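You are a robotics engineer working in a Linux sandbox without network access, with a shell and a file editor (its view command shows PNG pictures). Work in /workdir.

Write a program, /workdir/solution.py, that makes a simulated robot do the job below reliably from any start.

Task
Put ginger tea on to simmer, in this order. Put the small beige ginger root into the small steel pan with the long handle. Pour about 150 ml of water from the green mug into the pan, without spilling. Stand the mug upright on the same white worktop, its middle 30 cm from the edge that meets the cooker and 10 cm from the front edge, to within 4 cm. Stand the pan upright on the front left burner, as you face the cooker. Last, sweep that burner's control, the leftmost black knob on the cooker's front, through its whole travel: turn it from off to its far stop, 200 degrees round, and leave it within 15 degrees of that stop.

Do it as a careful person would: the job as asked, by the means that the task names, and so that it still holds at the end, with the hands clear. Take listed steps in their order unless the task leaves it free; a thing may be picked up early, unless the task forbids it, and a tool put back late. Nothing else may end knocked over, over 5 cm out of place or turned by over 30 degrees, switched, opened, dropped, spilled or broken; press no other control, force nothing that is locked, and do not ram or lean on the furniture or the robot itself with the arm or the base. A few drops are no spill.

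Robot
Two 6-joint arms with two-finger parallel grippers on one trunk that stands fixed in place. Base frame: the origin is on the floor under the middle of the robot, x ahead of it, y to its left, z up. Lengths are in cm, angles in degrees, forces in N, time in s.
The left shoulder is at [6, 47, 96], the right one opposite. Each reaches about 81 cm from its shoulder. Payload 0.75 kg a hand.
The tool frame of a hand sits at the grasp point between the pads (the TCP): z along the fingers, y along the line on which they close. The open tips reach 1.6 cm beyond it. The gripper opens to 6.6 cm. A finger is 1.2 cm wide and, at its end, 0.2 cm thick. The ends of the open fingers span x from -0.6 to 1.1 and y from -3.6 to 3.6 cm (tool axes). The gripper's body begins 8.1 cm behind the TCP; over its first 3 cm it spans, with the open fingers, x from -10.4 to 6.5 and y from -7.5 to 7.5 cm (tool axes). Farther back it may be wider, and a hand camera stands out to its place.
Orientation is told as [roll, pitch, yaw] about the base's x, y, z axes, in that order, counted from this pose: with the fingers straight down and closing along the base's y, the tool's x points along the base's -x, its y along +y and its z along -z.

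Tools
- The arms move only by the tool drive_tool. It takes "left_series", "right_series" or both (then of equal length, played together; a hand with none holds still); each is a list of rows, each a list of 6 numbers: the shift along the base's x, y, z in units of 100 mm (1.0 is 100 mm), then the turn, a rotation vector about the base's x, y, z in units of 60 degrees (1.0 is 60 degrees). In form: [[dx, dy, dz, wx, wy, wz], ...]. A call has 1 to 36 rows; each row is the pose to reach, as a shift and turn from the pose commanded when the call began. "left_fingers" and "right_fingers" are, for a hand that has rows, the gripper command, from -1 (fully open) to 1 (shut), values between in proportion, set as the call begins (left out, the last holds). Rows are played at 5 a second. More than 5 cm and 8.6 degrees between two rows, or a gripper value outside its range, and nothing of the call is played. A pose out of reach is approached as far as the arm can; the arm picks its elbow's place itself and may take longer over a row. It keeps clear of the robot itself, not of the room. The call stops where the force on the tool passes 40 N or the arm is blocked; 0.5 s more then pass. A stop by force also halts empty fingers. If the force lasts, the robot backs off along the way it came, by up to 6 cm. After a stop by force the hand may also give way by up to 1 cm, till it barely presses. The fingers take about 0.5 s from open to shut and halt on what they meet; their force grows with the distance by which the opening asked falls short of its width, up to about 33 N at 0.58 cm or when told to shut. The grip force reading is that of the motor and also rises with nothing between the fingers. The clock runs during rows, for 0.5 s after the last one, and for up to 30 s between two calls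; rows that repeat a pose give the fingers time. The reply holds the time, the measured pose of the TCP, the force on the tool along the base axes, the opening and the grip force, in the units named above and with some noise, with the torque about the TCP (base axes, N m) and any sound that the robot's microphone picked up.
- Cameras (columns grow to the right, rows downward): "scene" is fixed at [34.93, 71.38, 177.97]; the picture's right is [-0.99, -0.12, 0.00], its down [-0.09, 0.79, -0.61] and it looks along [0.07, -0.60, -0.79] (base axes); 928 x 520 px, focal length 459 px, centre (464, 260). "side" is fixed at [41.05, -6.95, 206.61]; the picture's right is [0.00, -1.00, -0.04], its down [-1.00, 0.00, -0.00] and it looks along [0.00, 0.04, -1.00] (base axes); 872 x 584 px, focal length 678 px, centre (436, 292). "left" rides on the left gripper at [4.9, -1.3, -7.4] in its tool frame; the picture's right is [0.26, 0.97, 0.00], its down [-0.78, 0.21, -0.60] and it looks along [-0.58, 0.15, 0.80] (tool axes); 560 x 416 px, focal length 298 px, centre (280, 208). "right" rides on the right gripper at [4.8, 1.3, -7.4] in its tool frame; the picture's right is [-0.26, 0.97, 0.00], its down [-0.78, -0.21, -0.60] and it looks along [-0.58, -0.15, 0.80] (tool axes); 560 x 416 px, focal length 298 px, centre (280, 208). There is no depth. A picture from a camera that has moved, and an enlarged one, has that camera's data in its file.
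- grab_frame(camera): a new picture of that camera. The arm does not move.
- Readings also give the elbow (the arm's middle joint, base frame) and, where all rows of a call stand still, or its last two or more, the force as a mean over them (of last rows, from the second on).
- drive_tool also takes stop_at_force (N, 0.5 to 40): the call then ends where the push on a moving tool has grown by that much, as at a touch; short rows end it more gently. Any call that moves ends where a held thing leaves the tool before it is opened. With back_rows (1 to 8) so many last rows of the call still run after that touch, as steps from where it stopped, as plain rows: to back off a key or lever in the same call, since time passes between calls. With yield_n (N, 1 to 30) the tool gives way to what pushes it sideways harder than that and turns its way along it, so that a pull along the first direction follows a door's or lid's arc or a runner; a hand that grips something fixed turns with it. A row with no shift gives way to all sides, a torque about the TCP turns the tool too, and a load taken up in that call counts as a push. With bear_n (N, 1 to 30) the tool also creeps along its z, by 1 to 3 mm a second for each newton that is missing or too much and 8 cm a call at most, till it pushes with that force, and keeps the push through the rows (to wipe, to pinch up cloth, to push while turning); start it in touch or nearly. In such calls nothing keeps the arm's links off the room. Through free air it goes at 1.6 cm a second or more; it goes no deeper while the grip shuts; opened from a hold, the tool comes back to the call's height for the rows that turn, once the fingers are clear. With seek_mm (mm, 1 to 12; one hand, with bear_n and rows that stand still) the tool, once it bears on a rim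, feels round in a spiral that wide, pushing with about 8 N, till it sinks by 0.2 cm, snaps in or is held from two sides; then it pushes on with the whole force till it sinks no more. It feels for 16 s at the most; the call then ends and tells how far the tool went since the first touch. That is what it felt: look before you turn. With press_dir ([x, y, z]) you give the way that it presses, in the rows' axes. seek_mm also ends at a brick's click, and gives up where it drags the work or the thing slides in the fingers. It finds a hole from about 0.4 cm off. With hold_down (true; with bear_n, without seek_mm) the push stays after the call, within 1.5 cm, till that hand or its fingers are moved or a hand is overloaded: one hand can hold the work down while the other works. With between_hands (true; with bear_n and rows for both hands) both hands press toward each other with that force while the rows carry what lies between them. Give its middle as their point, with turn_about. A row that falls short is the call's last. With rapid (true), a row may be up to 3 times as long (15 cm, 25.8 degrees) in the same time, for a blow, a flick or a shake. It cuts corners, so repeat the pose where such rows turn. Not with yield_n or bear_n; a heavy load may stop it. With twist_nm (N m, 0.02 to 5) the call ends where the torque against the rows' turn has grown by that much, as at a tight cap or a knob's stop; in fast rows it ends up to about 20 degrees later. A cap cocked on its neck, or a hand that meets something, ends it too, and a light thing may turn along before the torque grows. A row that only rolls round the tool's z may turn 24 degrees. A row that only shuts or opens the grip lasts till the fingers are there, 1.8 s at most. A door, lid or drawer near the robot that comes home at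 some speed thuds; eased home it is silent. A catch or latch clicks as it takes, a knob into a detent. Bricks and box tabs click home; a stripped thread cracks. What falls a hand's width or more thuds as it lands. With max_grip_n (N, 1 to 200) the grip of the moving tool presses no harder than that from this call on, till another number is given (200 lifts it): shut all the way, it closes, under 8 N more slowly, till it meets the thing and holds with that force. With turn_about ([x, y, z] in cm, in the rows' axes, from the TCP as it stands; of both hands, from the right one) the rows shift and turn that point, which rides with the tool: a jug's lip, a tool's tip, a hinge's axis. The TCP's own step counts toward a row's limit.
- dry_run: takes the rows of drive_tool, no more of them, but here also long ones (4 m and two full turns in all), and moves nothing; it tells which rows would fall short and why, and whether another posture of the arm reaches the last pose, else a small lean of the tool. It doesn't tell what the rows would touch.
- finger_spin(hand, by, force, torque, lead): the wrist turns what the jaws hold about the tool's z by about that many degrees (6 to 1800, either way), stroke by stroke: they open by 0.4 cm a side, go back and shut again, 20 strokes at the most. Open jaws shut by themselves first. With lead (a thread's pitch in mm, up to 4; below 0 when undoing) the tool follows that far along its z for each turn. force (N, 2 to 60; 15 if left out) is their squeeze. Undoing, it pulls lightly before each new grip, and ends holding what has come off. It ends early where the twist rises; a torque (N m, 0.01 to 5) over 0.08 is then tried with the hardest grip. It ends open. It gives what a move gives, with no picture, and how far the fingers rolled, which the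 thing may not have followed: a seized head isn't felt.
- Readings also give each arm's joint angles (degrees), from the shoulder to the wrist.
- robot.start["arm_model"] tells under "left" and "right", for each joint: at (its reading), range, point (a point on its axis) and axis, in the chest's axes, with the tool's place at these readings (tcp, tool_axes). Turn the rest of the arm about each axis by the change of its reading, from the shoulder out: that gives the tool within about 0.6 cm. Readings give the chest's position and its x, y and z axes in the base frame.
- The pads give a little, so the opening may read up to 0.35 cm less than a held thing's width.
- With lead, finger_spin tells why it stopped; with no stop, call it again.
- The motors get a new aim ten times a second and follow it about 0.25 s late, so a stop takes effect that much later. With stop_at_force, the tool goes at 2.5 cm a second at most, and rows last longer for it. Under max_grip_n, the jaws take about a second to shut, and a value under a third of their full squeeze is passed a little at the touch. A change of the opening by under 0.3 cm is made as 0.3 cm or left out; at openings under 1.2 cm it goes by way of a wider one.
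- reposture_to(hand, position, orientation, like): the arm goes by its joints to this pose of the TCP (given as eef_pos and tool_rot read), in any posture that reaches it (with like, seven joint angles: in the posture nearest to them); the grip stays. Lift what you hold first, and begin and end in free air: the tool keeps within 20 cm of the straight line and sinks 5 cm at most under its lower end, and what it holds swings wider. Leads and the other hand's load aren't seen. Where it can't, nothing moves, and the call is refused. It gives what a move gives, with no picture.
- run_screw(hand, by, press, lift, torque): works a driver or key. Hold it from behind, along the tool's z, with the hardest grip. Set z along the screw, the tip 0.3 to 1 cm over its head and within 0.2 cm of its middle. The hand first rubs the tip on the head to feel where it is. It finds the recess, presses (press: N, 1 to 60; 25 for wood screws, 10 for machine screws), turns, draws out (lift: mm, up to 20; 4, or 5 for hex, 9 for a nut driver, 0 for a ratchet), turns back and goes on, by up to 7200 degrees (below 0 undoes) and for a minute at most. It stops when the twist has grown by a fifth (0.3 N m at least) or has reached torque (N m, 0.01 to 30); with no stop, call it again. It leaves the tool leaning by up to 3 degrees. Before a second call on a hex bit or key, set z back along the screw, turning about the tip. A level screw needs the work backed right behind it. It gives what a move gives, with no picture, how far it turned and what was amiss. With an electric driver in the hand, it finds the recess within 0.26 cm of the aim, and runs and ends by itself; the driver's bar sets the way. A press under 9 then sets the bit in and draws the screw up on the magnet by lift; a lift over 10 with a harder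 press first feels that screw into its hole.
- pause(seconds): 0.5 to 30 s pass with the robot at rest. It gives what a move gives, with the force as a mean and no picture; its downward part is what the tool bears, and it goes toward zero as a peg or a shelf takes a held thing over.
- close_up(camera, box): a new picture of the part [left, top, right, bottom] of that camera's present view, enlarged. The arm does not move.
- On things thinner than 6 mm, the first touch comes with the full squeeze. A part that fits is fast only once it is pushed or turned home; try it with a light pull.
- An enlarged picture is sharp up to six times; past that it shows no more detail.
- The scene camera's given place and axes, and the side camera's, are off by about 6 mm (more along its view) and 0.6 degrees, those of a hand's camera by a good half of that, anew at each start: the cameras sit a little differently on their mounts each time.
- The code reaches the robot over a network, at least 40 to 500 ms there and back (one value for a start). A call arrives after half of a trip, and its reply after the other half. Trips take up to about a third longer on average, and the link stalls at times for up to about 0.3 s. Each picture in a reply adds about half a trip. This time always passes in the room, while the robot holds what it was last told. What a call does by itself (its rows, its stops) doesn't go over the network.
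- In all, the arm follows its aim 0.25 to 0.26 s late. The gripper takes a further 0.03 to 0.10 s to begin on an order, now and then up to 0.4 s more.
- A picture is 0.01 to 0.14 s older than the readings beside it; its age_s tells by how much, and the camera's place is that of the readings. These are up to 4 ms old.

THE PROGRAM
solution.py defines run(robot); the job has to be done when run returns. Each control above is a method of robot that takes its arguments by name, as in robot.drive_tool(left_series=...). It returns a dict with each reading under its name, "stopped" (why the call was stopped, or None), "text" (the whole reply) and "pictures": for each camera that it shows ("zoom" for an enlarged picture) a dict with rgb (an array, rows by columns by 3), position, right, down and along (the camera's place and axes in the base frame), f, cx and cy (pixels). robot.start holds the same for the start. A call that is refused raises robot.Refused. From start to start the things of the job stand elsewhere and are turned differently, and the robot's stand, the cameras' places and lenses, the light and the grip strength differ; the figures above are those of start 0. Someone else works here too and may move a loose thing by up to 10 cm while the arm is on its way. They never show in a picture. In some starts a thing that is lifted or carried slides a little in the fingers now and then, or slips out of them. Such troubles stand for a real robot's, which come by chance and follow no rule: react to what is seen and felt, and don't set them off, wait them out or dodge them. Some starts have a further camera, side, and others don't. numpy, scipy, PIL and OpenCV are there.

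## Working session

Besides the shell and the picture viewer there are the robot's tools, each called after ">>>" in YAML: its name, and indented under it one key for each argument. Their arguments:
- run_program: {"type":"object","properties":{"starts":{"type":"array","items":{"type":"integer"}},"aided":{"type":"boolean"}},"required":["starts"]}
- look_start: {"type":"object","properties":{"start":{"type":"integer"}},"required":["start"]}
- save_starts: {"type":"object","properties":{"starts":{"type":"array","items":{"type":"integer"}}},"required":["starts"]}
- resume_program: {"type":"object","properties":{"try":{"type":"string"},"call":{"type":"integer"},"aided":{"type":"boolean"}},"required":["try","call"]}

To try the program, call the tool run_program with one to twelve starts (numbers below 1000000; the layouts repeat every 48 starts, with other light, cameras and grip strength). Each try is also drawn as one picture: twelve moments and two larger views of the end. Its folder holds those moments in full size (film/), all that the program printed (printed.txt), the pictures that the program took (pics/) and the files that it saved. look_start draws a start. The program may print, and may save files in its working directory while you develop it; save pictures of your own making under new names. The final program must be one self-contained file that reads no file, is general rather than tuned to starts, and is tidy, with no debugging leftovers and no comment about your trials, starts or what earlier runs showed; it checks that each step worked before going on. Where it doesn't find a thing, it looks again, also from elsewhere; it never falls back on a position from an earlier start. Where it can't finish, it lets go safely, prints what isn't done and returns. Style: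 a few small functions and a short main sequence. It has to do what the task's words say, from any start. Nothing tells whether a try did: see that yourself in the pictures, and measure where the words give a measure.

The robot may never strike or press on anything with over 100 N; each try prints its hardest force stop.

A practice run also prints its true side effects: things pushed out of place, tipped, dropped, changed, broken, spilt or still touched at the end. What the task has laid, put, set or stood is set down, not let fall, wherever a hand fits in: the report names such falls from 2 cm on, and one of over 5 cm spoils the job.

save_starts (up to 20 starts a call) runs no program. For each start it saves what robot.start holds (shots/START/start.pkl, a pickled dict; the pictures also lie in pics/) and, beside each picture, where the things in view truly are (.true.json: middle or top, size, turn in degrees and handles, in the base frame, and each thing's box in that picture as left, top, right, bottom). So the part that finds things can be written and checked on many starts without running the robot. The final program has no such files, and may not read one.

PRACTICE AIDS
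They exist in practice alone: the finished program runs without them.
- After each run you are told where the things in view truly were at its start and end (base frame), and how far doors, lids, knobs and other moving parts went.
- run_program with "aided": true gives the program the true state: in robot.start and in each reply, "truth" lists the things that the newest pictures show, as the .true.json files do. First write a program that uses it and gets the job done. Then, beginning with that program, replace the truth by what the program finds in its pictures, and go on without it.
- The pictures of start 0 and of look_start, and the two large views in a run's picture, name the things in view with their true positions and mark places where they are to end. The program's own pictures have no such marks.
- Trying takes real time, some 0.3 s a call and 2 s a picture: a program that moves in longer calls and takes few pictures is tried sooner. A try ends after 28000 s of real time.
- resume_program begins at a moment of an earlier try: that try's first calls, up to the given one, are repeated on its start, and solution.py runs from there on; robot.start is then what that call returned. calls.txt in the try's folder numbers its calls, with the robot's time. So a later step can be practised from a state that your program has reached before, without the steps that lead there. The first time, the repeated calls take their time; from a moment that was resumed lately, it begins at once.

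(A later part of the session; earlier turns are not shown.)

>>> run_program:
  starts: [4,5,7,10,11,12,13,14,15,16,18,47]
  aided: true

```text
start 4: the program ran to its end; ended at 27 s after 22 calls; force stops 0; side effects: mug tipped; spilled 108 ml or g; mug is still touched; something was spilt; picture: runs/072_start4/film.png
truly, at the start (base frame, cm): ginger root middle [35.0, 9.2, 92.4], turned 86.0 degrees; milk pan middle [51.9, 11.9, 96.3], turned -125.0 degrees; mug middle [38.4, 22.9, 96.1], turned 150.0 degrees; left worktop top [44.0, 33.0, 91.4], turned -90.0 degrees; front left ring top [46.5, -16.5, 94.6], turned -90.0 degrees; front left knob middle [26.8, -12.9, 85.3], turned to 0.0 degrees (shut 0.0, open 200.0); burner cap middle [46.5, -57.5, 92.7], turned -90.0 degrees; back right knob middle [26.8, -50.0, 85.3], turned to 0.0 degrees (shut 0.0, open 200.0); front right knob middle [26.8, -61.1, 85.3], turned to 0.0 degrees (shut 0.0, open 200.0); right hob grate middle [58.2, -54.6, 92.7], turned -90.0 degrees; back left knob middle [26.8, -24.0, 85.3], turned to 0.0 degrees (shut 0.0, open 200.0); burner cap middle [46.5, -16.5, 92.7], turned -90.0 degrees; pink gerbera middle [71.2, 8.6, 115.6], turned -90.0 degrees; left hob grate middle [58.2, -19.4, 92.7], turned -90.0 degrees; apple middle [65.5, 25.2, 97.5], turned -104.0 degrees; pink gerbera middle [71.4, 13.8, 115.3], turned -90.0 degrees
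truly, at the end (base frame, cm): ginger root middle [34.9, 9.1, 92.4], turned 86.0 degrees; milk pan middle [51.9, 11.9, 96.3], turned -125.0 degrees; mug middle [32.6, 22.3, 101.5], turned 52.0 degrees; left worktop top [44.0, 33.0, 91.4], turned -90.0 degrees; front left ring top [46.5, -16.5, 94.6], turned -90.0 degrees; front left knob middle [26.8, -12.9, 85.3], turned to 0.0 degrees (shut 0.0, open 200.0); burner cap middle [46.5, -57.5, 92.7], turned -90.0 degrees; back right knob middle [26.8, -50.0, 85.3], turned to 0.0 degrees (shut 0.0, open 200.0); apple middle [65.5, 25.2, 97.5], turned -104.0 degrees; front right knob middle [26.8, -61.1, 85.3], turned to 0.0 degrees (shut 0.0, open 200.0); right hob grate middle [58.2, -54.6, 92.7], turned -90.0 degrees; utensil drawer middle [52.4, 33.4, 77.4], slid to 0.0 (shut 0.0, open 40.0); orange middle [64.9, 39.8, 98.0], turned -54.0 degrees; orange middle [68.3, 32.4, 98.3], turned -51.0 degrees; wide hand towel middle [30.3, 27.4, 69.5], its own corners [[29.3, 37.5, 60.1], [29.4, 18.6, 59.5], [30.3, 18.2, 58.4], [31.0, 36.8, 58.3]], 8% lying open; back left knob middle [26.8, -24.0, 85.3], turned to 0.0 degrees (shut 0.0, open 200.0)
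truly, parts that move: front left knob turns from 0 (shut) to 200 (open) degrees: 0 at the start, 0 to 0 on the way, 0 at the end; back right knob turns from 0 (shut) to 200 (open) degrees: 0 at the start, 0 to 0 on the way, 0 at the end; front right knob turns from 0 (shut) to 200 (open) degrees: 0 at the start, 0 to 0 on the way, 0 at the end; back left knob turns from 0 (shut) to 200 (open) degrees: 0 at the start, 0 to 0 on the way, 0 at the end; utensil drawer slides from 0 (shut) to 400 (open) mm: 0 at the start, 0 to 0 on the way, 0 at the end
obl=18 back=0                drag   8 w 0.75/0.62 dip 17 tilt 10 yaw 171 | 8.7(65,52)

start 5: the program ran to its end; ended at 37 s after 23 calls; force stops 0; side effects: mug tipped; spilled 7 ml or g; mug is still touched; something was spilt; picture: runs/072_start5/film.png
truly, at the start (base frame, cm): ginger root middle [33.6, 6.4, 92.4], turned -105.0 degrees; milk pan middle [51.9, 11.9, 96.3], turned -125.0 degrees; mug middle [38.4, 22.9, 96.1], turned 150.0 degrees; left worktop top [44.0, 33.0, 91.4], turned -90.0 degrees; front left ring top [46.5, -16.5, 94.6], turned -90.0 degrees; front left knob middle [26.8, -12.9, 85.3], turned to 0.0 degrees (shut 0.0, open 200.0); burner cap middle [46.5, -57.5, 92.7], turned -90.0 degrees; back right knob middle [26.8, -50.0, 85.3], turned to 0.0 degrees (shut 0.0, open 200.0); front right knob middle [26.8, -61.1, 85.3], turned to 0.0 degrees (shut 0.0, open 200.0); right hob grate middle [58.2, -54.6, 92.7], turned -90.0 degrees; back left knob middle [26.8, -24.0, 85.3], turned to 0.0 degrees (shut 0.0, open 200.0); pink gerbera middle [71.2, 8.6, 115.6], turned -90.0 degrees; burner cap middle [46.5, -16.5, 92.7], turned -90.0 degrees; pink gerbera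 middle [71.4, 13.8, 115.3], turned -90.0 degrees; apple middle [65.5, 25.2, 97.5], turned -104.0 degrees; left hob grate middle [58.2, -19.4, 92.7], turned -90.0 degrees
truly, at the end (base frame, cm): ginger root middle [33.6, 6.4, 92.4], turned -105.0 degrees; milk pan middle [51.9, 11.9, 96.3], turned -125.0 degrees; mug middle [38.2, 24.2, 105.0], turned 156.0 degrees; left worktop top [44.0, 33.0, 91.4], turned -90.0 degrees; front left ring top [46.5, -16.5, 94.6], turned -90.0 degrees; front left knob middle [26.8, -12.9, 85.3], turned to 0.0 degrees (shut 0.0, open 200.0); burner cap middle [46.5, -57.5, 92.7], turned -90.0 degrees; back right knob middle [26.8, -50.0, 85.3], turned to 0.0 degrees (shut 0.0, open 200.0); apple middle [65.5, 25.2, 97.5], turned -104.0 degrees; front right knob middle [26.8, -61.1, 85.3], turned to 0.0 degrees (shut 0.0, open 200.0); utensil drawer middle [52.4, 33.4, 77.4], slid to 0.0 (shut 0.0, open 40.0); orange middle [64.9, 39.8, 98.0], turned -54.0 degrees; right hob grate middle [58.2, -54.6, 92.7], turned -90.0 degrees; orange middle [68.3, 32.4, 98.3], turned -51.0 degrees; wide hand towel middle [30.3, 27.4, 69.5], its own corners [[29.3, 37.5, 60.1], [29.5, 18.6, 59.5], [30.4, 18.1, 58.4], [30.9, 36.8, 58.3]], 8% lying open; back left knob middle [26.8, -24.0, 85.3], turned to 0.0 degrees (shut 0.0, open 200.0)
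truly, parts that move: front left knob turns from 0 (shut) to 200 (open) degrees: 0 at the start, 0 to 0 on the way, 0 at the end; back right knob turns from 0 (shut) to 200 (open) degrees: 0 at the start, 0 to 0 on the way, 0 at the end; front right knob turns from 0 (shut) to 200 (open) degrees: 0 at the start, 0 to 0 on the way, 0 at the end; back left knob turns from 0 (shut) to 200 (open) degrees: 0 at the start, 0 to 0 on the way, 0 at the end; utensil drawer slides from 0 (shut) to 400 (open) mm: 0 at the start, 0 to 0 on the way, 0 at the end
obl=18 back=15               drag   4 w 0.78/0.52 dip 2 tilt  4 yaw 179 | 1.3(34,163) 1.7(39,156)

start 7: the program ran to its end; ended at 37 s after 23 calls; force stops 0; side effects: mug is still touched; picture: runs/072_start7/film.png
truly, at the start (base frame, cm): ginger root middle [34.1, 10.7, 92.4], turned -99.0 degrees; milk pan middle [51.9, 11.9, 96.3], turned -125.0 degrees; mug middle [38.4, 22.9, 96.1], turned 150.0 degrees; left worktop top [44.0, 33.0, 91.4], turned -90.0 degrees; front left ring top [46.5, -16.5, 94.6], turned -90.0 degrees; front left knob middle [26.8, -12.9, 85.3], turned to 0.0 degrees (shut 0.0, open 200.0); burner cap middle [46.5, -57.5, 92.7], turned -90.0 degrees; back right knob middle [26.8, -50.0, 85.3], turned to 0.0 degrees (shut 0.0, open 200.0); front right knob middle [26.8, -61.1, 85.3], turned to 0.0 degrees (shut 0.0, open 200.0); right hob grate middle [58.2, -54.6, 92.7], turned -90.0 degrees; back left knob middle [26.8, -24.0, 85.3], turned to 0.0 degrees (shut 0.0, open 200.0); burner cap middle [46.5, -16.5, 92.7], turned -90.0 degrees; pink gerbera middle [71.2, 8.6, 115.6], turned -90.0 degrees; left hob grate middle [58.2, -19.4, 92.7], turned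 -90.0 degrees; apple middle [65.5, 25.2, 97.5], turned -104.0 degrees; pink gerbera middle [71.4, 13.8, 115.3], turned -90.0 degrees
truly, at the end (base frame, cm): ginger root middle [34.1, 10.7, 92.4], turned -99.0 degrees; milk pan middle [51.9, 11.9, 96.3], turned -125.0 degrees; mug middle [38.6, 22.9, 105.3], turned 157.0 degrees; left worktop top [44.0, 33.0, 91.4], turned -90.0 degrees; front left ring top [46.5, -16.5, 94.6], turned -90.0 degrees; front left knob middle [26.8, -12.9, 85.3], turned to 0.0 degrees (shut 0.0, open 200.0); burner cap middle [46.5, -57.5, 92.7], turned -90.0 degrees; back right knob middle [26.8, -50.0, 85.3], turned to 0.0 degrees (shut 0.0, open 200.0); apple middle [65.5, 25.2, 97.5], turned -104.0 degrees; front right knob middle [26.8, -61.1, 85.3], turned to 0.0 degrees (shut 0.0, open 200.0); right hob grate middle [58.2, -54.6, 92.7], turned -90.0 degrees; utensil drawer middle [52.4, 33.4, 77.4], slid to 0.0 (shut 0.0, open 40.0); orange middle [64.9, 39.8, 98.0], turned -54.0 degrees; orange middle [68.3, 32.4, 98.3], turned -51.0 degrees; wide hand towel middle [30.3, 27.4, 69.5], its own corners [[29.3, 37.5, 60.1], [29.5, 18.6, 59.5], [30.4, 18.1, 58.4], [30.9, 36.8, 58.3]], 8% lying open; back left knob middle [26.8, -24.0, 85.3], turned to 0.0 degrees (shut 0.0, open 200.0)
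truly, parts that move: front left knob turns from 0 (shut) to 200 (open) degrees: 0 at the start, 0 to 0 on the way, 0 at the end; back right knob turns from 0 (shut) to 200 (open) degrees: 0 at the start, 0 to 0 on the way, 0 at the end; front right knob turns from 0 (shut) to 200 (open) degrees: 0 at the start, 0 to 0 on the way, 0 at the end; back left knob turns from 0 (shut) to 200 (open) degrees: 0 at the start, 0 to 0 on the way, 0 at the end; utensil drawer slides from 0 (shut) to 400 (open) mm: 0 at the start, 0 to 0 on the way, 0 at the end
obl=18 back=28               drag   6 w 0.71/0.55 dip -11 tilt 14 yaw 175 | 0.3(7,165) 0.9(15,157)

start 10: the program ran to its end; ended at 27 s after 22 calls; force stops 0; side effects: mug tipped; spilled 59 ml or g; mug is still touched; something was spilt; picture: runs/072_start10/film.png
truly, at the start (base frame, cm): ginger root middle [34.8, 7.3, 92.4], turned 84.0 degrees; milk pan middle [51.9, 11.9, 96.3], turned -125.0 degrees; mug middle [38.4, 22.9, 96.1], turned 150.0 degrees; left worktop top [44.0, 33.0, 91.4], turned -90.0 degrees; front left ring top [46.5, -16.5, 94.6], turned -90.0 degrees; front left knob middle [26.8, -12.9, 85.3], turned to 0.0 degrees (shut 0.0, open 200.0); burner cap middle [46.5, -57.5, 92.7], turned -90.0 degrees; back right knob middle [26.8, -50.0, 85.3], turned to 0.0 degrees (shut 0.0, open 200.0); front right knob middle [26.8, -61.1, 85.3], turned to 0.0 degrees (shut 0.0, open 200.0); right hob grate middle [58.2, -54.6, 92.7], turned -90.0 degrees; back left knob middle [26.8, -24.0, 85.3], turned to 0.0 degrees (shut 0.0, open 200.0); burner cap middle [46.5, -16.5, 92.7], turned -90.0 degrees; pink gerbera middle [71.2, 8.6, 115.6], turned -90.0 degrees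; left hob grate middle [58.2, -19.4, 92.7], turned -90.0 degrees; apple middle [65.5, 25.2, 97.5], turned -104.0 degrees; pink gerbera middle [71.4, 13.8, 115.3], turned -90.0 degrees
truly, at the end (base frame, cm): ginger root middle [34.8, 7.3, 92.4], turned 84.0 degrees; milk pan middle [51.9, 11.9, 96.3], turned -125.0 degrees; mug middle [38.1, 23.3, 103.9], turned 146.0 degrees; left worktop top [44.0, 33.0, 91.4], turned -90.0 degrees; front left ring top [46.5, -16.5, 94.6], turned -90.0 degrees; front left knob middle [26.8, -12.9, 85.3], turned to 0.0 degrees (shut 0.0, open 200.0); burner cap middle [46.5, -57.5, 92.7], turned -90.0 degrees; back right knob middle [26.8, -50.0, 85.3], turned to 0.0 degrees (shut 0.0, open 200.0); apple middle [65.5, 25.2, 97.5], turned -104.0 degrees; front right knob middle [26.8, -61.1, 85.3], turned to 0.0 degrees (shut 0.0, open 200.0); orange middle [64.9, 39.8, 98.0], turned -54.0 degrees; utensil drawer middle [52.4, 33.4, 77.4], slid to 0.0 (shut 0.0, open 40.0); orange middle [68.3, 32.4, 98.3], turned -51.0 degrees; right hob grate middle [58.2, -54.6, 92.7], turned -90.0 degrees; wide hand towel middle [30.3, 27.4, 69.5], its own corners [[29.3, 37.5, 60.1], [29.5, 18.6, 59.5], [30.4, 18.1, 58.4], [30.9, 36.8, 58.3]], 8% lying open; back left knob middle [26.8, -24.0, 85.3], turned to 0.0 degrees (shut 0.0, open 200.0)
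truly, parts that move: front left knob turns from 0 (shut) to 200 (open) degrees: 0 at the start, 0 to 0 on the way, 0 at the end; back right knob turns from 0 (shut) to 200 (open) degrees: 0 at the start, 0 to 0 on the way, 0 at the end; front right knob turns from 0 (shut) to 200 (open) degrees: 0 at the start, 0 to 0 on the way, 0 at the end; back left knob turns from 0 (shut) to 200 (open) degrees: 0 at the start, 0 to 0 on the way, 0 at the end; utensil drawer slides from 0 (shut) to 400 (open) mm: 0 at the start, 0 to 0 on the way, 0 at the end
obl=26 back=0                drag  -0 w 0.76/0.45 dip 15 tilt 21 yaw 180 | 2.5(43,156) 4.0(57,146)

start 11: the program ran to its end; ended at 27 s after 22 calls; force stops 0; side effects: mug tipped; spilled 84 ml or g; mug is still touched; something was spilt; picture: runs/072_start11/film.png
truly, at the start (base frame, cm): ginger root middle [34.2, 7.7, 92.4], turned -93.0 degrees; milk pan middle [51.9, 11.9, 96.3], turned -125.0 degrees; mug middle [38.4, 22.9, 96.1], turned 150.0 degrees; left worktop top [44.0, 33.0, 91.4], turned -90.0 degrees; front left ring top [46.5, -16.5, 94.6], turned -90.0 degrees; front left knob middle [26.8, -12.9, 85.3], turned to 0.0 degrees (shut 0.0, open 200.0); burner cap middle [46.5, -57.5, 92.7], turned -90.0 degrees; back right knob middle [26.8, -50.0, 85.3], turned to 0.0 degrees (shut 0.0, open 200.0); front right knob middle [26.8, -61.1, 85.3], turned to 0.0 degrees (shut 0.0, open 200.0); right hob grate middle [58.2, -54.6, 92.7], turned -90.0 degrees; back left knob middle [26.8, -24.0, 85.3], turned to 0.0 degrees (shut 0.0, open 200.0); pink gerbera middle [71.2, 8.6, 115.6], turned -90.0 degrees; pink gerbera middle [71.4, 13.8, 115.3], turned -90.0 degrees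; burner cap middle [46.5, -16.5, 92.7], turned -90.0 degrees; apple middle [65.5, 25.2, 97.5], turned -104.0 degrees; left hob grate middle [58.2, -19.4, 92.7], turned -90.0 degrees
truly, at the end (base frame, cm): ginger root middle [34.3, 7.7, 92.4], turned -93.0 degrees; milk pan middle [51.9, 11.9, 96.3], turned -125.0 degrees; mug middle [37.5, 24.1, 103.6], turned 153.0 degrees; left worktop top [44.0, 33.0, 91.4], turned -90.0 degrees; front left ring top [46.5, -16.5, 94.6], turned -90.0 degrees; front left knob middle [26.8, -12.9, 85.3], turned to 0.0 degrees (shut 0.0, open 200.0); burner cap middle [46.5, -57.5, 92.7], turned -90.0 degrees; back right knob middle [26.8, -50.0, 85.3], turned to 0.0 degrees (shut 0.0, open 200.0); apple middle [65.5, 25.2, 97.5], turned -104.0 degrees; front right knob middle [26.8, -61.1, 85.3], turned to 0.0 degrees (shut 0.0, open 200.0); orange middle [64.9, 39.8, 98.0], turned -54.0 degrees; utensil drawer middle [52.4, 33.4, 77.4], slid to 0.0 (shut 0.0, open 40.0); orange middle [68.3, 32.4, 98.3], turned -51.0 degrees; right hob grate middle [58.2, -54.6, 92.7], turned -90.0 degrees; wide hand towel middle [30.3, 27.4, 69.5], its own corners [[29.3, 37.5, 60.1], [29.5, 18.6, 59.5], [30.4, 18.1, 58.4], [30.9, 36.8, 58.3]], 8% lying open; back left knob middle [26.8, -24.0, 85.3], turned to 0.0 degrees (shut 0.0, open 200.0)
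truly, parts that move: front left knob turns from 0 (shut) to 200 (open) degrees: 0 at the start, 0 to 0 on the way, 0 at the end; back right knob turns from 0 (shut) to 200 (open) degrees: 0 at the start, 0 to 0 on the way, 0 at the end; front right knob turns from 0 (shut) to 200 (open) degrees: 0 at the start, 0 to 0 on the way, 0 at the end; back left knob turns from 0 (shut) to 200 (open) degrees: 0 at the start, 0 to 0 on the way, 0 at the end; utensil drawer slides from 0 (shut) to 400 (open) mm: 0 at the start, 0 to 0 on the way, 0 at the end
obl=26 back=15               drag   1 w 0.80/0.49 dip 0 tilt 11 yaw -178 | 3.6(61,153)

start 12: the program ran to its end; ended at 32 s after 24 calls; force stops 0; side effects: mug is still touched; picture: runs/072_start12/film.png
truly, at the start (base frame, cm): ginger root middle [33.8, 6.8, 92.4], turned 82.0 degrees; milk pan middle [51.9, 11.9, 96.3], turned -125.0 degrees; mug middle [38.4, 22.9, 96.1], turned 150.0 degrees; left worktop top [44.0, 33.0, 91.4], turned -90.0 degrees; front left ring top [46.5, -16.5, 94.6], turned -90.0 degrees; front left knob middle [26.8, -12.9, 85.3], turned to 0.0 degrees (shut 0.0, open 200.0); burner cap middle [46.5, -57.5, 92.7], turned -90.0 degrees; back right knob middle [26.8, -50.0, 85.3], turned to 0.0 degrees (shut 0.0, open 200.0); front right knob middle [26.8, -61.1, 85.3], turned to 0.0 degrees (shut 0.0, open 200.0); right hob grate middle [58.2, -54.6, 92.7], turned -90.0 degrees; back left knob middle [26.8, -24.0, 85.3], turned to 0.0 degrees (shut 0.0, open 200.0); burner cap middle [46.5, -16.5, 92.7], turned -90.0 degrees; left hob grate middle [58.2, -19.4, 92.7], turned -90.0 degrees; pink gerbera middle [71.2, 8.6, 115.6], turned -90.0 degrees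; apple middle [65.5, 25.2, 97.5], turned -104.0 degrees
truly, at the end (base frame, cm): ginger root middle [33.8, 6.8, 92.4], turned 82.0 degrees; milk pan middle [51.9, 11.9, 96.3], turned -125.0 degrees; mug middle [39.3, 24.9, 105.7], turned 170.0 degrees; left worktop top [44.0, 33.0, 91.4], turned -90.0 degrees; front left ring top [46.5, -16.5, 94.6], turned -90.0 degrees; front left knob middle [26.8, -12.9, 85.3], turned to 0.0 degrees (shut 0.0, open 200.0); burner cap middle [46.5, -57.5, 92.7], turned -90.0 degrees; back right knob middle [26.8, -50.0, 85.3], turned to 0.0 degrees (shut 0.0, open 200.0); apple middle [65.5, 25.2, 97.5], turned -104.0 degrees; front right knob middle [26.8, -61.1, 85.3], turned to 0.0 degrees (shut 0.0, open 200.0); orange middle [64.9, 39.8, 98.0], turned -54.0 degrees; utensil drawer middle [52.4, 33.4, 77.4], slid to 0.0 (shut 0.0, open 40.0); orange middle [68.3, 32.4, 98.3], turned -51.0 degrees; right hob grate middle [58.2, -54.6, 92.7], turned -90.0 degrees; wide hand towel middle [30.3, 27.4, 69.5], its own corners [[29.3, 37.5, 60.1], [29.5, 18.6, 59.5], [30.4, 18.1, 58.4], [30.9, 36.8, 58.3]], 8% lying open; back left knob middle [26.8, -24.0, 85.3], turned to 0.0 degrees (shut 0.0, open 200.0)
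truly, parts that move: front left knob turns from 0 (shut) to 200 (open) degrees: 0 at the start, 0 to 0 on the way, 0 at the end; back right knob turns from 0 (shut) to 200 (open) degrees: 0 at the start, 0 to 0 on the way, 0 at the end; front right knob turns from 0 (shut) to 200 (open) degrees: 0 at the start, 0 to 0 on the way, 0 at the end; back left knob turns from 0 (shut) to 200 (open) degrees: 0 at the start, 0 to 0 on the way, 0 at the end; utensil drawer slides from 0 (shut) to 400 (open) mm: 0 at the start, 0 to 0 on the way, 0 at the end
obl=26 back=28               drag   2 w 0.77/0.59 dip -13 tilt  1 yaw 177 | 0.5(6,169) 0.5(7,170)

start 13: the program ran to its end; ended at 31 s after 23 calls; force stops 0; side effects: mug tipped; spilled 53 ml or g; mug is still touched; something was spilt; picture: runs/072_start13/film.png
truly, at the start (base frame, cm): ginger root middle [32.7, 5.7, 92.4], turned -99.0 degrees; milk pan middle [51.9, 11.9, 96.3], turned -125.0 degrees; mug middle [38.4, 22.9, 96.1], turned 150.0 degrees; left worktop top [44.0, 33.0, 91.4], turned -90.0 degrees; front left ring top [46.5, -16.5, 94.6], turned -90.0 degrees; front left knob middle [26.8, -12.9, 85.3], turned to 0.0 degrees (shut 0.0, open 200.0); burner cap middle [46.5, -57.5, 92.7], turned -90.0 degrees; back right knob middle [26.8, -50.0, 85.3], turned to 0.0 degrees (shut 0.0, open 200.0); front right knob middle [26.8, -61.1, 85.3], turned to 0.0 degrees (shut 0.0, open 200.0); right hob grate middle [58.2, -54.6, 92.7], turned -90.0 degrees; back left knob middle [26.8, -24.0, 85.3], turned to 0.0 degrees (shut 0.0, open 200.0); pink gerbera middle [71.2, 8.6, 115.6], turned -90.0 degrees; burner cap middle [46.5, -16.5, 92.7], turned -90.0 degrees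; pink gerbera middle [71.4, 13.8, 115.3], turned -90.0 degrees; apple middle [65.5, 25.2, 97.5], turned -104.0 degrees; left hob grate middle [58.2, -19.4, 92.7], turned -90.0 degrees
truly, at the end (base frame, cm): ginger root middle [32.7, 5.7, 92.4], turned -99.0 degrees; milk pan middle [51.9, 11.9, 96.3], turned -125.0 degrees; mug middle [37.7, 21.9, 103.7], turned 137.0 degrees; left worktop top [44.0, 33.0, 91.4], turned -90.0 degrees; front left ring top [46.5, -16.5, 94.6], turned -90.0 degrees; front left knob middle [26.8, -12.9, 85.3], turned to 0.0 degrees (shut 0.0, open 200.0); burner cap middle [46.5, -57.5, 92.7], turned -90.0 degrees; back right knob middle [26.8, -50.0, 85.3], turned to 0.0 degrees (shut 0.0, open 200.0); apple middle [65.5, 25.2, 97.5], turned -104.0 degrees; front right knob middle [26.8, -61.1, 85.3], turned to 0.0 degrees (shut 0.0, open 200.0); utensil drawer middle [52.4, 33.4, 77.4], slid to 0.0 (shut 0.0, open 40.0); orange middle [64.9, 39.8, 98.0], turned -54.0 degrees; right hob grate middle [58.2, -54.6, 92.7], turned -90.0 degrees; orange middle [68.3, 32.4, 98.3], turned -51.0 degrees; wide hand towel middle [30.3, 27.4, 69.5], its own corners [[29.3, 37.5, 60.1], [29.5, 18.6, 59.5], [30.4, 18.1, 58.4], [30.9, 36.8, 58.3]], 8% lying open; back left knob middle [26.8, -24.0, 85.3], turned to 0.0 degrees (shut 0.0, open 200.0)
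truly, parts that move: front left knob turns from 0 (shut) to 200 (open) degrees: 0 at the start, 0 to 0 on the way, 0 at the end; back right knob turns from 0 (shut) to 200 (open) degrees: 0 at the start, 0 to 0 on the way, 0 at the end; front right knob turns from 0 (shut) to 200 (open) degrees: 0 at the start, 0 to 0 on the way, 0 at the end; back left knob turns from 0 (shut) to 200 (open) degrees: 0 at the start, 0 to 0 on the way, 0 at the end; utensil drawer slides from 0 (shut) to 400 (open) mm: 0 at the start, 0 to 0 on the way, 0 at the end
obl=18 depth=3.1 back=0      drag   5 w 0.68/0.51 dip 17 tilt 12 yaw 173 | 1.5(31,152) 4.2(56,137)

start 14: the program ran to its end; ended at 34 s after 27 calls; force stops 0; side effects: mug is still touched; picture: runs/072_start14/film.png
truly, at the start (base frame, cm): ginger root middle [34.3, 7.7, 92.4], turned 72.0 degrees; milk pan middle [51.9, 11.9, 96.3], turned -125.0 degrees; mug middle [38.4, 22.9, 96.1], turned 150.0 degrees; left worktop top [44.0, 33.0, 91.4], turned -90.0 degrees; front left ring top [46.5, -16.5, 94.6], turned -90.0 degrees; front left knob middle [26.8, -12.9, 85.3], turned to 0.0 degrees (shut 0.0, open 200.0); burner cap middle [46.5, -57.5, 92.7], turned -90.0 degrees; back right knob middle [26.8, -50.0, 85.3], turned to 0.0 degrees (shut 0.0, open 200.0); front right knob middle [26.8, -61.1, 85.3], turned to 0.0 degrees (shut 0.0, open 200.0); right hob grate middle [58.2, -54.6, 92.7], turned -90.0 degrees; back left knob middle [26.8, -24.0, 85.3], turned to 0.0 degrees (shut 0.0, open 200.0); pink gerbera middle [71.2, 8.6, 115.6], turned -90.0 degrees; burner cap middle [46.5, -16.5, 92.7], turned -90.0 degrees; pink gerbera middle [71.4, 13.8, 115.3], turned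 -90.0 degrees; apple middle [65.5, 25.2, 97.5], turned -104.0 degrees; left hob grate middle [58.2, -19.4, 92.7], turned -90.0 degrees
truly, at the end (base frame, cm): ginger root middle [34.3, 7.7, 92.4], turned 72.0 degrees; milk pan middle [51.9, 11.9, 96.3], turned -125.0 degrees; mug middle [38.6, 23.0, 105.1], turned 155.0 degrees; left worktop top [44.0, 33.0, 91.4], turned -90.0 degrees; front left ring top [46.5, -16.5, 94.6], turned -90.0 degrees; front left knob middle [26.8, -12.9, 85.3], turned to 0.0 degrees (shut 0.0, open 200.0); burner cap middle [46.5, -57.5, 92.7], turned -90.0 degrees; back right knob middle [26.8, -50.0, 85.3], turned to 0.0 degrees (shut 0.0, open 200.0); apple middle [65.5, 25.2, 97.5], turned -104.0 degrees; front right knob middle [26.8, -61.1, 85.3], turned to 0.0 degrees (shut 0.0, open 200.0); utensil drawer middle [52.4, 33.4, 77.4], slid to 0.0 (shut 0.0, open 40.0); right hob grate middle [58.2, -54.6, 92.7], turned -90.0 degrees; orange middle [64.9, 39.8, 98.0], turned -54.0 degrees; orange middle [68.3, 32.4, 98.3], turned -51.0 degrees; wide hand towel middle [30.3, 27.4, 69.5], its own corners [[29.3, 37.5, 60.1], [29.5, 18.6, 59.5], [30.4, 18.1, 58.4], [30.9, 36.8, 58.3]], 8% lying open; back left knob middle [26.8, -24.0, 85.3], turned to 0.0 degrees (shut 0.0, open 200.0)
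truly, parts that move: front left knob turns from 0 (shut) to 200 (open) degrees: 0 at the start, 0 to 0 on the way, 0 at the end; back right knob turns from 0 (shut) to 200 (open) degrees: 0 at the start, 0 to 0 on the way, 0 at the end; front right knob turns from 0 (shut) to 200 (open) degrees: 0 at the start, 0 to 0 on the way, 0 at the end; back left knob turns from 0 (shut) to 200 (open) degrees: 0 at the start, 0 to 0 on the way, 0 at the end; utensil drawer slides from 0 (shut) to 400 (open) mm: 0 at the start, 0 to 0 on the way, 0 at the end
obl=18 depth=3.1 back=15     drag   8 w 0.71/0.55 dip 2 tilt  3 yaw 175 | 0.6(22,163) 1.2(28,155)

start 15: the program ran to its end; ended at 31 s after 24 calls; force stops 0; side effects: mug is still touched; picture: runs/072_start15/film.png
truly, at the start (base frame, cm): ginger root middle [34.8, 8.1, 92.4], turned 94.0 degrees; milk pan middle [51.9, 11.9, 96.3], turned -125.0 degrees; mug middle [38.4, 22.9, 96.1], turned 150.0 degrees; left worktop top [44.0, 33.0, 91.4], turned -90.0 degrees; front left ring top [46.5, -16.5, 94.6], turned -90.0 degrees; front left knob middle [26.8, -12.9, 85.3], turned to 0.0 degrees (shut 0.0, open 200.0); burner cap middle [46.5, -57.5, 92.7], turned -90.0 degrees; back right knob middle [26.8, -50.0, 85.3], turned to 0.0 degrees (shut 0.0, open 200.0); front right knob middle [26.8, -61.1, 85.3], turned to 0.0 degrees (shut 0.0, open 200.0); right hob grate middle [58.2, -54.6, 92.7], turned -90.0 degrees; back left knob middle [26.8, -24.0, 85.3], turned to 0.0 degrees (shut 0.0, open 200.0); burner cap middle [46.5, -16.5, 92.7], turned -90.0 degrees; pink gerbera middle [71.2, 8.6, 115.6], turned -90.0 degrees; apple middle [65.5, 25.2, 97.5], turned -104.0 degrees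; pink gerbera middle [71.4, 13.8, 115.3], turned -90.0 degrees; left hob grate middle [58.2, -19.4, 92.7], turned -90.0 degrees
truly, at the end (base frame, cm): ginger root middle [34.8, 8.1, 92.4], turned 94.0 degrees; milk pan middle [51.9, 11.9, 96.3], turned -125.0 degrees; mug middle [39.1, 23.6, 105.2], turned 164.0 degrees; left worktop top [44.0, 33.0, 91.4], turned -90.0 degrees; front left ring top [46.5, -16.5, 94.6], turned -90.0 degrees; front left knob middle [26.8, -12.9, 85.3], turned to 0.0 degrees (shut 0.0, open 200.0); burner cap middle [46.5, -57.5, 92.7], turned -90.0 degrees; back right knob middle [26.8, -50.0, 85.3], turned to 0.0 degrees (shut 0.0, open 200.0); apple middle [65.5, 25.2, 97.5], turned -104.0 degrees; front right knob middle [26.8, -61.1, 85.3], turned to 0.0 degrees (shut 0.0, open 200.0); utensil drawer middle [52.4, 33.4, 77.4], slid to 0.0 (shut 0.0, open 40.0); right hob grate middle [58.2, -54.6, 92.7], turned -90.0 degrees; orange middle [64.9, 39.8, 98.0], turned -54.0 degrees; orange middle [68.3, 32.4, 98.3], turned -51.0 degrees; wide hand towel middle [30.3, 27.4, 69.5], its own corners [[29.3, 37.5, 60.1], [29.5, 18.6, 59.5], [30.4, 18.1, 58.4], [30.9, 36.8, 58.3]], 8% lying open; back left knob middle [26.8, -24.0, 85.3], turned to 0.0 degrees (shut 0.0, open 200.0)
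truly, parts that move: front left knob turns from 0 (shut) to 200 (open) degrees: 0 at the start, 0 to 0 on the way, 0 at the end; back right knob turns from 0 (shut) to 200 (open) degrees: 0 at the start, 0 to 0 on the way, 0 at the end; front right knob turns from 0 (shut) to 200 (open) degrees: 0 at the start, 0 to 0 on the way, 0 at the end; back left knob turns from 0 (shut) to 200 (open) degrees: 0 at the start, 0 to 0 on the way, 0 at the end; utensil drawer slides from 0 (shut) to 400 (open) mm: 0 at the start, 0 to 0 on the way, 0 at the end
obl=18 depth=3.1 back=28     drag   5 w 0.69/0.53 dip -10 tilt 19 yaw 172 | 0.1(8,168) 0.2(3,164)

start 16: the program ran to its end; ended at 34 s after 27 calls; force stops 2, the hardest at 42 N; side effects: mug is still touched; picture: runs/072_start16/film.png
truly, at the start (base frame, cm): ginger root middle [33.4, 5.7, 92.4], turned -65.0 degrees; milk pan middle [51.9, 11.9, 96.3], turned -125.0 degrees; mug middle [38.4, 22.9, 96.1], turned 150.0 degrees; left worktop top [44.0, 33.0, 91.4], turned -90.0 degrees; front left ring top [46.5, -16.5, 94.6], turned -90.0 degrees; front left knob middle [26.8, -12.9, 85.3], turned to 0.0 degrees (shut 0.0, open 200.0); burner cap middle [46.5, -57.5, 92.7], turned -90.0 degrees; back right knob middle [26.8, -50.0, 85.3], turned to 0.0 degrees (shut 0.0, open 200.0); front right knob middle [26.8, -61.1, 85.3], turned to 0.0 degrees (shut 0.0, open 200.0); right hob grate middle [58.2, -54.6, 92.7], turned -90.0 degrees; back left knob middle [26.8, -24.0, 85.3], turned to 0.0 degrees (shut 0.0, open 200.0); burner cap middle [46.5, -16.5, 92.7], turned -90.0 degrees; pink gerbera middle [71.2, 8.6, 115.6], turned -90.0 degrees; left hob grate middle [58.2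, -19.4, 92.7], turned -90.0 degrees; apple middle [65.5, 25.2, 97.5], turned -104.0 degrees; pink gerbera middle [71.4, 13.8, 115.3], turned -90.0 degrees
truly, at the end (base frame, cm): ginger root middle [33.4, 5.7, 92.4], turned -65.0 degrees; milk pan middle [51.9, 11.9, 96.3], turned -125.0 degrees; mug middle [39.9, 25.4, 107.8], turned 180.0 degrees; left worktop top [44.0, 33.0, 91.4], turned -90.0 degrees; front left ring top [46.5, -16.5, 94.6], turned -90.0 degrees; front left knob middle [26.8, -12.9, 85.3], turned to 0.0 degrees (shut 0.0, open 200.0); burner cap middle [46.5, -57.5, 92.7], turned -90.0 degrees; back right knob middle [26.8, -50.0, 85.3], turned to 0.0 degrees (shut 0.0, open 200.0); apple middle [65.5, 25.2, 97.5], turned -104.0 degrees; front right knob middle [26.8, -61.1, 85.3], turned to 0.0 degrees (shut 0.0, open 200.0); orange middle [64.9, 39.8, 98.0], turned -54.0 degrees; orange middle [68.3, 32.4, 98.3], turned -51.0 degrees; right hob grate middle [58.2, -54.6, 92.7], turned -90.0 degrees; utensil drawer middle [52.4, 33.4, 77.4], slid to 0.0 (shut 0.0, open 40.0); back left knob middle [26.8, -24.0, 85.3], turned to 0.0 degrees (shut 0.0, open 200.0); wide hand towel middle [30.3, 27.4, 69.5], its own corners [[29.3, 37.5, 60.1], [29.5, 18.6, 59.5], [30.4, 18.1, 58.4], [30.9, 36.8, 58.3]], 8% lying open
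truly, parts that move: front left knob turns from 0 (shut) to 200 (open) degrees: 0 at the start, 0 to 0 on the way, 0 at the end; back right knob turns from 0 (shut) to 200 (open) degrees: 0 at the start, 0 to 0 on the way, 0 at the end; front right knob turns from 0 (shut) to 200 (open) degrees: 0 at the start, 0 to 0 on the way, 0 at the end; back left knob turns from 0 (shut) to 200 (open) degrees: 0 at the start, 0 to 0 on the way, 0 at the end; utensil drawer slides from 0 (shut) to 400 (open) mm: 0 at the start, 0 to 0 on the way, 0 at the end
STOP stopped in row 2 (left hand): the force on the tool passed its limit at 40 
STOP stopped in row 5 (left hand): the force on the tool passed its limit at 42 
obl=26 roll=26 z=4.4 back=0  drag   0 w 0.90/0.71 dip 10 tilt 14 yaw -176 | 0.5(20,-180) 0.6(19,180)

start 18: the program ran to its end; ended at 43 s after 27 calls; force stops 2, the hardest at 40 N; side effects: mug tipped; spilled 30 ml or g; mug is still touched; something was spilt; picture: runs/072_start18/film.png
truly, at the start (base frame, cm): ginger root middle [33.8, 8.0, 92.4], turned 116.0 degrees; milk pan middle [51.9, 11.9, 96.3], turned -125.0 degrees; mug middle [38.4, 22.9, 96.1], turned 150.0 degrees; left worktop top [44.0, 33.0, 91.4], turned -90.0 degrees; front left ring top [46.5, -16.5, 94.6], turned -90.0 degrees; front left knob middle [26.8, -12.9, 85.3], turned to 0.0 degrees (shut 0.0, open 200.0); burner cap middle [46.5, -57.5, 92.7], turned -90.0 degrees; back right knob middle [26.8, -50.0, 85.3], turned to 0.0 degrees (shut 0.0, open 200.0); front right knob middle [26.8, -61.1, 85.3], turned to 0.0 degrees (shut 0.0, open 200.0); right hob grate middle [58.2, -54.6, 92.7], turned -90.0 degrees; back left knob middle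 [26.8, -24.0, 85.3], turned to 0.0 degrees (shut 0.0, open 200.0); burner cap middle [46.5, -16.5, 92.7], turned -90.0 degrees; pink gerbera middle [71.2, 8.6, 115.6], turned -90.0 degrees; apple middle [65.5, 25.2, 97.5], turned -104.0 degrees; pink gerbera middle [71.4, 13.8, 115.3], turned -90.0 degrees; left hob grate middle [58.2, -19.4, 92.7], turned -90.0 degrees
truly, at the end (base frame, cm): ginger root middle [33.8, 8.0, 92.4], turned 116.0 degrees; milk pan middle [51.9, 11.9, 96.3], turned -125.0 degrees; mug middle [38.3, 23.6, 104.5], turned 149.0 degrees; left worktop top [44.0, 33.0, 91.4], turned -90.0 degrees; front left ring top [46.5, -16.5, 94.6], turned -90.0 degrees; front left knob middle [26.8, -12.9, 85.3], turned to 0.0 degrees (shut 0.0, open 200.0); burner cap middle [46.5, -57.5, 92.7], turned -90.0 degrees; back right knob middle [26.8, -50.0, 85.3], turned to 0.0 degrees (shut 0.0, open 200.0); apple middle [65.5, 25.2, 97.5], turned -104.0 degrees; front right knob middle [26.8, -61.1, 85.3], turned to 0.0 degrees (shut 0.0, open 200.0); orange middle [64.9, 39.8, 98.0], turned -54.0 degrees; orange middle [68.3, 32.4, 98.3], turned -51.0 degrees; utensil drawer middle [52.4, 33.4, 77.4], slid to 0.0 (shut 0.0, open 40.0); right hob grate middle [58.2, -54.6, 92.7], turned -90.0 degrees; back left knob middle [26.8, -24.0, 85.3], turned to 0.0 degrees (shut 0.0, open 200.0); wide hand towel middle [30.3, 27.4, 69.5], its own corners [[29.3, 37.5, 60.1], [29.5, 18.6, 59.5], [30.4, 18.1, 58.4], [30.9, 36.8, 58.3]], 8% lying open
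truly, parts that move: front left knob turns from 0 (shut) to 200 (open) degrees: 0 at the start, 0 to 0 on the way, 0 at the end; back right knob turns from 0 (shut) to 200 (open) degrees: 0 at the start, 0 to 0 on the way, 0 at the end; front right knob turns from 0 (shut) to 200 (open) degrees: 0 at the start, 0 to 0 on the way, 0 at the end; back left knob turns from 0 (shut) to 200 (open) degrees: 0 at the start, 0 to 0 on the way, 0 at the end; utensil drawer slides from 0 (shut) to 400 (open) mm: 0 at the start, 0 to 0 on the way, 0 at the end
STOP stopped in row 2 (left hand): the force on the tool passed its limit at 40 
STOP stopped in row 6 (left hand): the force on the tool passed its limit at 40 
obl=26 roll=26 z=4.4 back=15 drag  -0 w 0.82/0.69 dip -5 tilt 28 yaw 165 | 2.0(46,150) 2.8(53,149)

start 47: the program ran to its end; ended at 34 s after 25 calls; force stops 0; side effects: mug tipped; spilled 5 ml or g; mug is still touched; something was spilt; picture: runs/072_start47/film.png
truly, at the start (base frame, cm): ginger root middle [33.9, 7.7, 92.4], turned -114.0 degrees; milk pan middle [51.9, 11.9, 96.3], turned -125.0 degrees; mug middle [38.4, 22.9, 96.1], turned 150.0 degrees; left worktop top [44.0, 33.0, 91.4], turned -90.0 degrees; front left ring top [46.5, -16.5, 94.6], turned -90.0 degrees; front left knob middle [26.8, -12.9, 85.3], turned to 0.0 degrees (shut 0.0, open 200.0); burner cap middle [46.5, -57.5, 92.7], turned -90.0 degrees; back right knob middle [26.8, -50.0, 85.3], turned to 0.0 degrees (shut 0.0, open 200.0); front right knob middle [26.8, -61.1, 85.3], turned to 0.0 degrees (shut 0.0, open 200.0); right hob grate middle [58.2, -54.6, 92.7], turned -90.0 degrees; back left knob middle [26.8, -24.0, 85.3], turned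 to 0.0 degrees (shut 0.0, open 200.0); burner cap middle [46.5, -16.5, 92.7], turned -90.0 degrees; pink gerbera middle [71.2, 8.6, 115.6], turned -90.0 degrees; left hob grate middle [58.2, -19.4, 92.7], turned -90.0 degrees; apple middle [65.5, 25.2, 97.5], turned -104.0 degrees; pink gerbera middle [71.4, 13.8, 115.3], turned -90.0 degrees
truly, at the end (base frame, cm): ginger root middle [33.9, 7.7, 92.4], turned -114.0 degrees; milk pan middle [51.9, 11.9, 96.3], turned -125.0 degrees; mug middle [38.5, 23.6, 104.7], turned 154.0 degrees; left worktop top [44.0, 33.0, 91.4], turned -90.0 degrees; front left ring top [46.5, -16.5, 94.6], turned -90.0 degrees; front left knob middle [26.8, -12.9, 85.3], turned to 0.0 degrees (shut 0.0, open 200.0); burner cap middle [46.5, -57.5, 92.7], turned -90.0 degrees; back right knob middle [26.8, -50.0, 85.3], turned to 0.0 degrees (shut 0.0, open 200.0); apple middle [65.5, 25.2, 97.5], turned -104.0 degrees; front right knob middle [26.8, -61.1, 85.3], turned to 0.0 degrees (shut 0.0, open 200.0); orange middle [64.9, 39.8, 98.0], turned -54.0 degrees; orange middle [68.3, 32.4, 98.3], turned -51.0 degrees; utensil drawer middle [52.4, 33.4, 77.4], slid to 0.0 (shut 0.0, open 40.0); right hob grate middle [58.2, -54.6, 92.7], turned -90.0 degrees; back left knob middle [26.8, -24.0, 85.3], turned to 0.0 degrees (shut 0.0, open 200.0); wide hand towel middle [30.3, 27.4, 69.5], its own corners [[29.3, 37.5, 60.1], [29.5, 18.6, 59.5], [30.4, 18.1, 58.4], [30.9, 36.8, 58.3]], 8% lying open
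truly, parts that move: front left knob turns from 0 (shut) to 200 (open) degrees: 0 at the start, 0 to 0 on the way, 0 at the end; back right knob turns from 0 (shut) to 200 (open) degrees: 0 at the start, 0 to 0 on the way, 0 at the end; front right knob turns from 0 (shut) to 200 (open) degrees: 0 at the start, 0 to 0 on the way, 0 at the end; back left knob turns from 0 (shut) to 200 (open) degrees: 0 at the start, 0 to 0 on the way, 0 at the end; utensil drawer slides from 0 (shut) to 400 (open) mm: 0 at the start, 0 to 0 on the way, 0 at the end
obl=34 back=10               drag   2 w 0.77/0.67 dip 3 tilt 20 yaw 169 | 2.1(43,155) 2.4(47,154)
```

```bash
cd /workdir; cat dev/pv.py | head -30; grep -h "watch" runs/058_start10[249]/log.txt runs/058_start13[359]/log.txt | head -50
```

```text
import sys; sys.path.insert(0,'/workdir/dev')
from common import *
import common
for f in sorted(glob.glob('/workdir/src/[a-y]_*.py')): exec(compile(open(f).read(),f,'exec'))
def draw(view,model,pose,im=None,col=(255,0,255),k=1,gamma=1):
    if im is None: im=cv2.resize((255*(view.rgb/255)**gamma).astype(np.uint8),None,fx=k,fy=k,interpolation=cv2.INTER_CUBIC)
    for e in placed_edges(view,model,pose):
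        px=view.project(e.points)
        for p,s in zip(px,e.seen&view.shows(px)):
            if s: cv2.circle(im,tuple(np.round((p*k-0.5)*16).astype(int)),24,col,-1,cv2.LINE_AA,4)
    return im
def crop(im,view,P,r,k=1,size=None):
    u,v=view.project(np.asarray(P,float))*k; s=int(r*view.scale(np.asarray(P,float))*k)
    out=cv2.getRectSubPix(im,(2*s,2*s),(float(u),float(v)))
    return cv2.resize(out,(size,size),interpolation=cv2.INTER_AREA) if size else out
def handview(d,h,doubt=3.0):
    v=View(d['pic']); p,R=tool(d,h); v.hide_fingers(p,R,d['state'][h+'_grip_width'])
    E=squaring_turn(v,doubt); v.rotate(E,p); return v,E,p,R
def truemug(t): return np.r_[np.array(t['centre'][:2])-1.9*az(t['yaw'])[:2],t['foot_top_z'][0],t['yaw'],0,0]
def truepan(t): return np.r_[np.array(t['handles'][0][:2])-16.0*az(t['yaw'])[:2],t['foot_top_z'][0],t['yaw'],0,0]
def pk(run,n):
    d=pickle.load(open(sorted(glob.glob(f'/workdir/runs/{run}*'))[-1]+f'/p{n:03d}.pkl','rb')); return d
def hv(d,h,skew=None,level=True):
    v=View(d['pic']); p,R=tool(d,h); v.hide_fingers(p,R,d['state'][h+'_grip_width'])
    sk=d['skew'] if skew is None else skew
    E=R@sk@R.T
    if level: E=squaring_turn(v,3.0)
    v.rotate(E,p); return v,R.T@E@R,p,R
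def tr(d,name): return th(d['state']['truth'],name)
handle 0.1 0.6 watch 0.58 tilt 15.9 slid [2. 6. 2.] pan [ 2.8 -0.3  1. ] 
handle 0.1 0.62 watch 0.54 tilt 35.2 slid [2. 6. 1.] pan [0.2 0.2 0.6] 
handle 0.1 0.63 watch 0.5 tilt 34.4 slid [2. 7. 1.] pan [ 0.1  0.1 -0.1] 
handle 0.1 0.62 watch 0.71 tilt 52.0 slid [ 2.  7. -0.] pan [-0.   0.1  0.5] 
handle 0.1 0.64 watch 0.72 tilt 62.0 slid [2. 7. 1.] pan [0.1 0.1 0.3] 
handle 0.1 0.65 watch 0.54 tilt 70.4 slid [ 2.  6. -1.] pan [ 0.  0. -0.] 
handle 0.1 0.64 watch 0.51 tilt 19.1 slid [2. 6. 1.] pan [-0.1 -0.3 -1.2] 
handle 0.1 0.61 watch 0.6 tilt 20.4 slid [ 2.  2. -5.] pan [-0.7 -3.4 -3.3] 
handle 0.1 0.61 watch 0.56 tilt 31.4 slid [1. 2. 1.] pan [-0.5 -0.7  1.2] 
handle 0.1 0.62 watch 0.63 tilt 37.9 slid [ 1.  2. -0.] pan [-0.4 -0.1 -0.2] 
handle 0.1 0.62 watch 0.72 tilt 51.2 slid [0. 2. 2.] pan [-0.1 -0.3  0.6] 
handle 0.1 0.61 watch 0.52 tilt 66.2 slid [0. 1. 1.] pan [-0.1 -0.1  0.2] 
handle 0.1 0.61 watch 0.49 tilt 70.0 slid [0. 1. 1.] pan [-0.  -0.   0.1] 
handle 0.1 0.56 watch 0.37 tilt 18.8 slid [1. 4. 3.] pan [-1.7 -0.3  1.4] 
handle 0.1 0.59 watch 0.45 tilt 14.8 slid [-0.  1.  3.] pan [ 1.5 -0.6 -0.7] 
handle 0.1 0.59 watch 0.64 tilt 35.8 slid [-0.  1.  2.] pan [-0.2 -0.2  0.2] 
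handle 0.1 0.59 watch 0.64 tilt 37.2 slid [-0.  1.  1.] pan [-0.1 -0.  -0. ] 
handle 0.1 0.59 watch 0.67 tilt 50.1 slid [0. 2. 3.] pan [0.1 0.  0.4] 
handle 0.1 0.59 watch 0.51 tilt 61.2 slid [-0.  3.  5.] pan [-0.1 -0.1  0.6] 
handle 0.1 0.57 watch 0.47 tilt 71.0 slid [0. 3. 4.] pan [-0.1 -0.1  0. ] 
handle 0.1 0.57 watch 0.53 tilt 23.1 slid [-0.  1.  3.] pan [ 0.1  0.1 -1.1] 
handle 0.1 0.64 watch 0.43 tilt 17.6 slid [ 0. -0. -0.] pan [ 1.3 -0.3 -0.8] 
handle 0.1 0.63 watch 0.64 tilt 36.3 slid [ 0. -1. -2.] pan [-0.3 -0.3  0.3] 
handle 0.1 0.63 watch 0.51 tilt 33.2 slid [ 0.  1. -0.] pan [0.1 0.  0.1] 
handle 0.1 0.63 watch 0.67 tilt 50.8 slid [ 1.  1. -1.] pan [ 0.  -0.1  0.4] 
handle 0.1 0.64 watch 0.62 tilt 61.0 slid [0. 2. 2.] pan [-0.1  0.   0.7] 
handle 0.1 0.63 watch 0.51 tilt 68.2 slid [0. 3. 2.] pan [-0.1 -0.1  0.2] 
handle 0.1 0.63 watch 0.34 tilt 21.8 slid [0. 2. 2.] pan [-2.2 -1.8  1.5] 
handle 0.2 0.6 watch 0.55 tilt 18.7 slid [-0. -1. -1.] pan [ 0.5 -0.6 -1.6] 
handle 0.2 0.59 watch 0.64 tilt 37.2 slid [-0. -2. -1.] pan [-0.2 -0.4  0.3] 
handle 0.2 0.59 watch 0.66 tilt 36.6 slid [-0. -2. -1.] pan [-0.1  0.  -0.1] 
handle 0.2 0.61 watch 0.71 tilt 50.8 slid [-1. -1.  1.] pan [-0.2 -0.3  0.5] 
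handle 0.2 0.62 watch 0.46 tilt 66.2 slid [-0. -2. -1.] pan [-0.1 -0.2  0.1] 
handle 0.2 0.64 watch 0.45 tilt 70.5 slid [-0. -2. -2.] pan [ 0.1  0.1 -0.1] 
handle 0.2 0.58 watch 0.51 tilt 22.1 slid [-0. -2. -2.] pan [ 0.3  0.6 -1. ] 
handle 0.1 0.7 watch 0.42 tilt 12.9 slid [0. 3. 4.] pan [ 1.2 -1.  -0.4] 
handle 0.2 0.69 watch 0.49 tilt 32.8 slid [0. 4. 4.] pan [ 0.1 -0.2  0.4] 
handle 0.2 0.7 watch 0.52 tilt 35.6 slid [1. 5. 4.] pan [-0.  -0.   0.1] 
handle 0.2 0.68 watch 0.67 tilt 51.5 slid [1. 5. 4.] pan [-0.  -0.1  0.4] 
handle 0.2 0.7 watch 0.7 tilt 62.6 slid [1. 5. 6.] pan [-0.   0.   0.4] 
handle 0.2 0.71 watch 0.47 tilt 67.1 slid [0. 6. 7.] pan [-0.1 -0.1  0.3] 
handle 0.2 0.7 watch 0.44 tilt 24.5 slid [0. 4. 4.] pan [ 0.1  0.  -1.3] 
```

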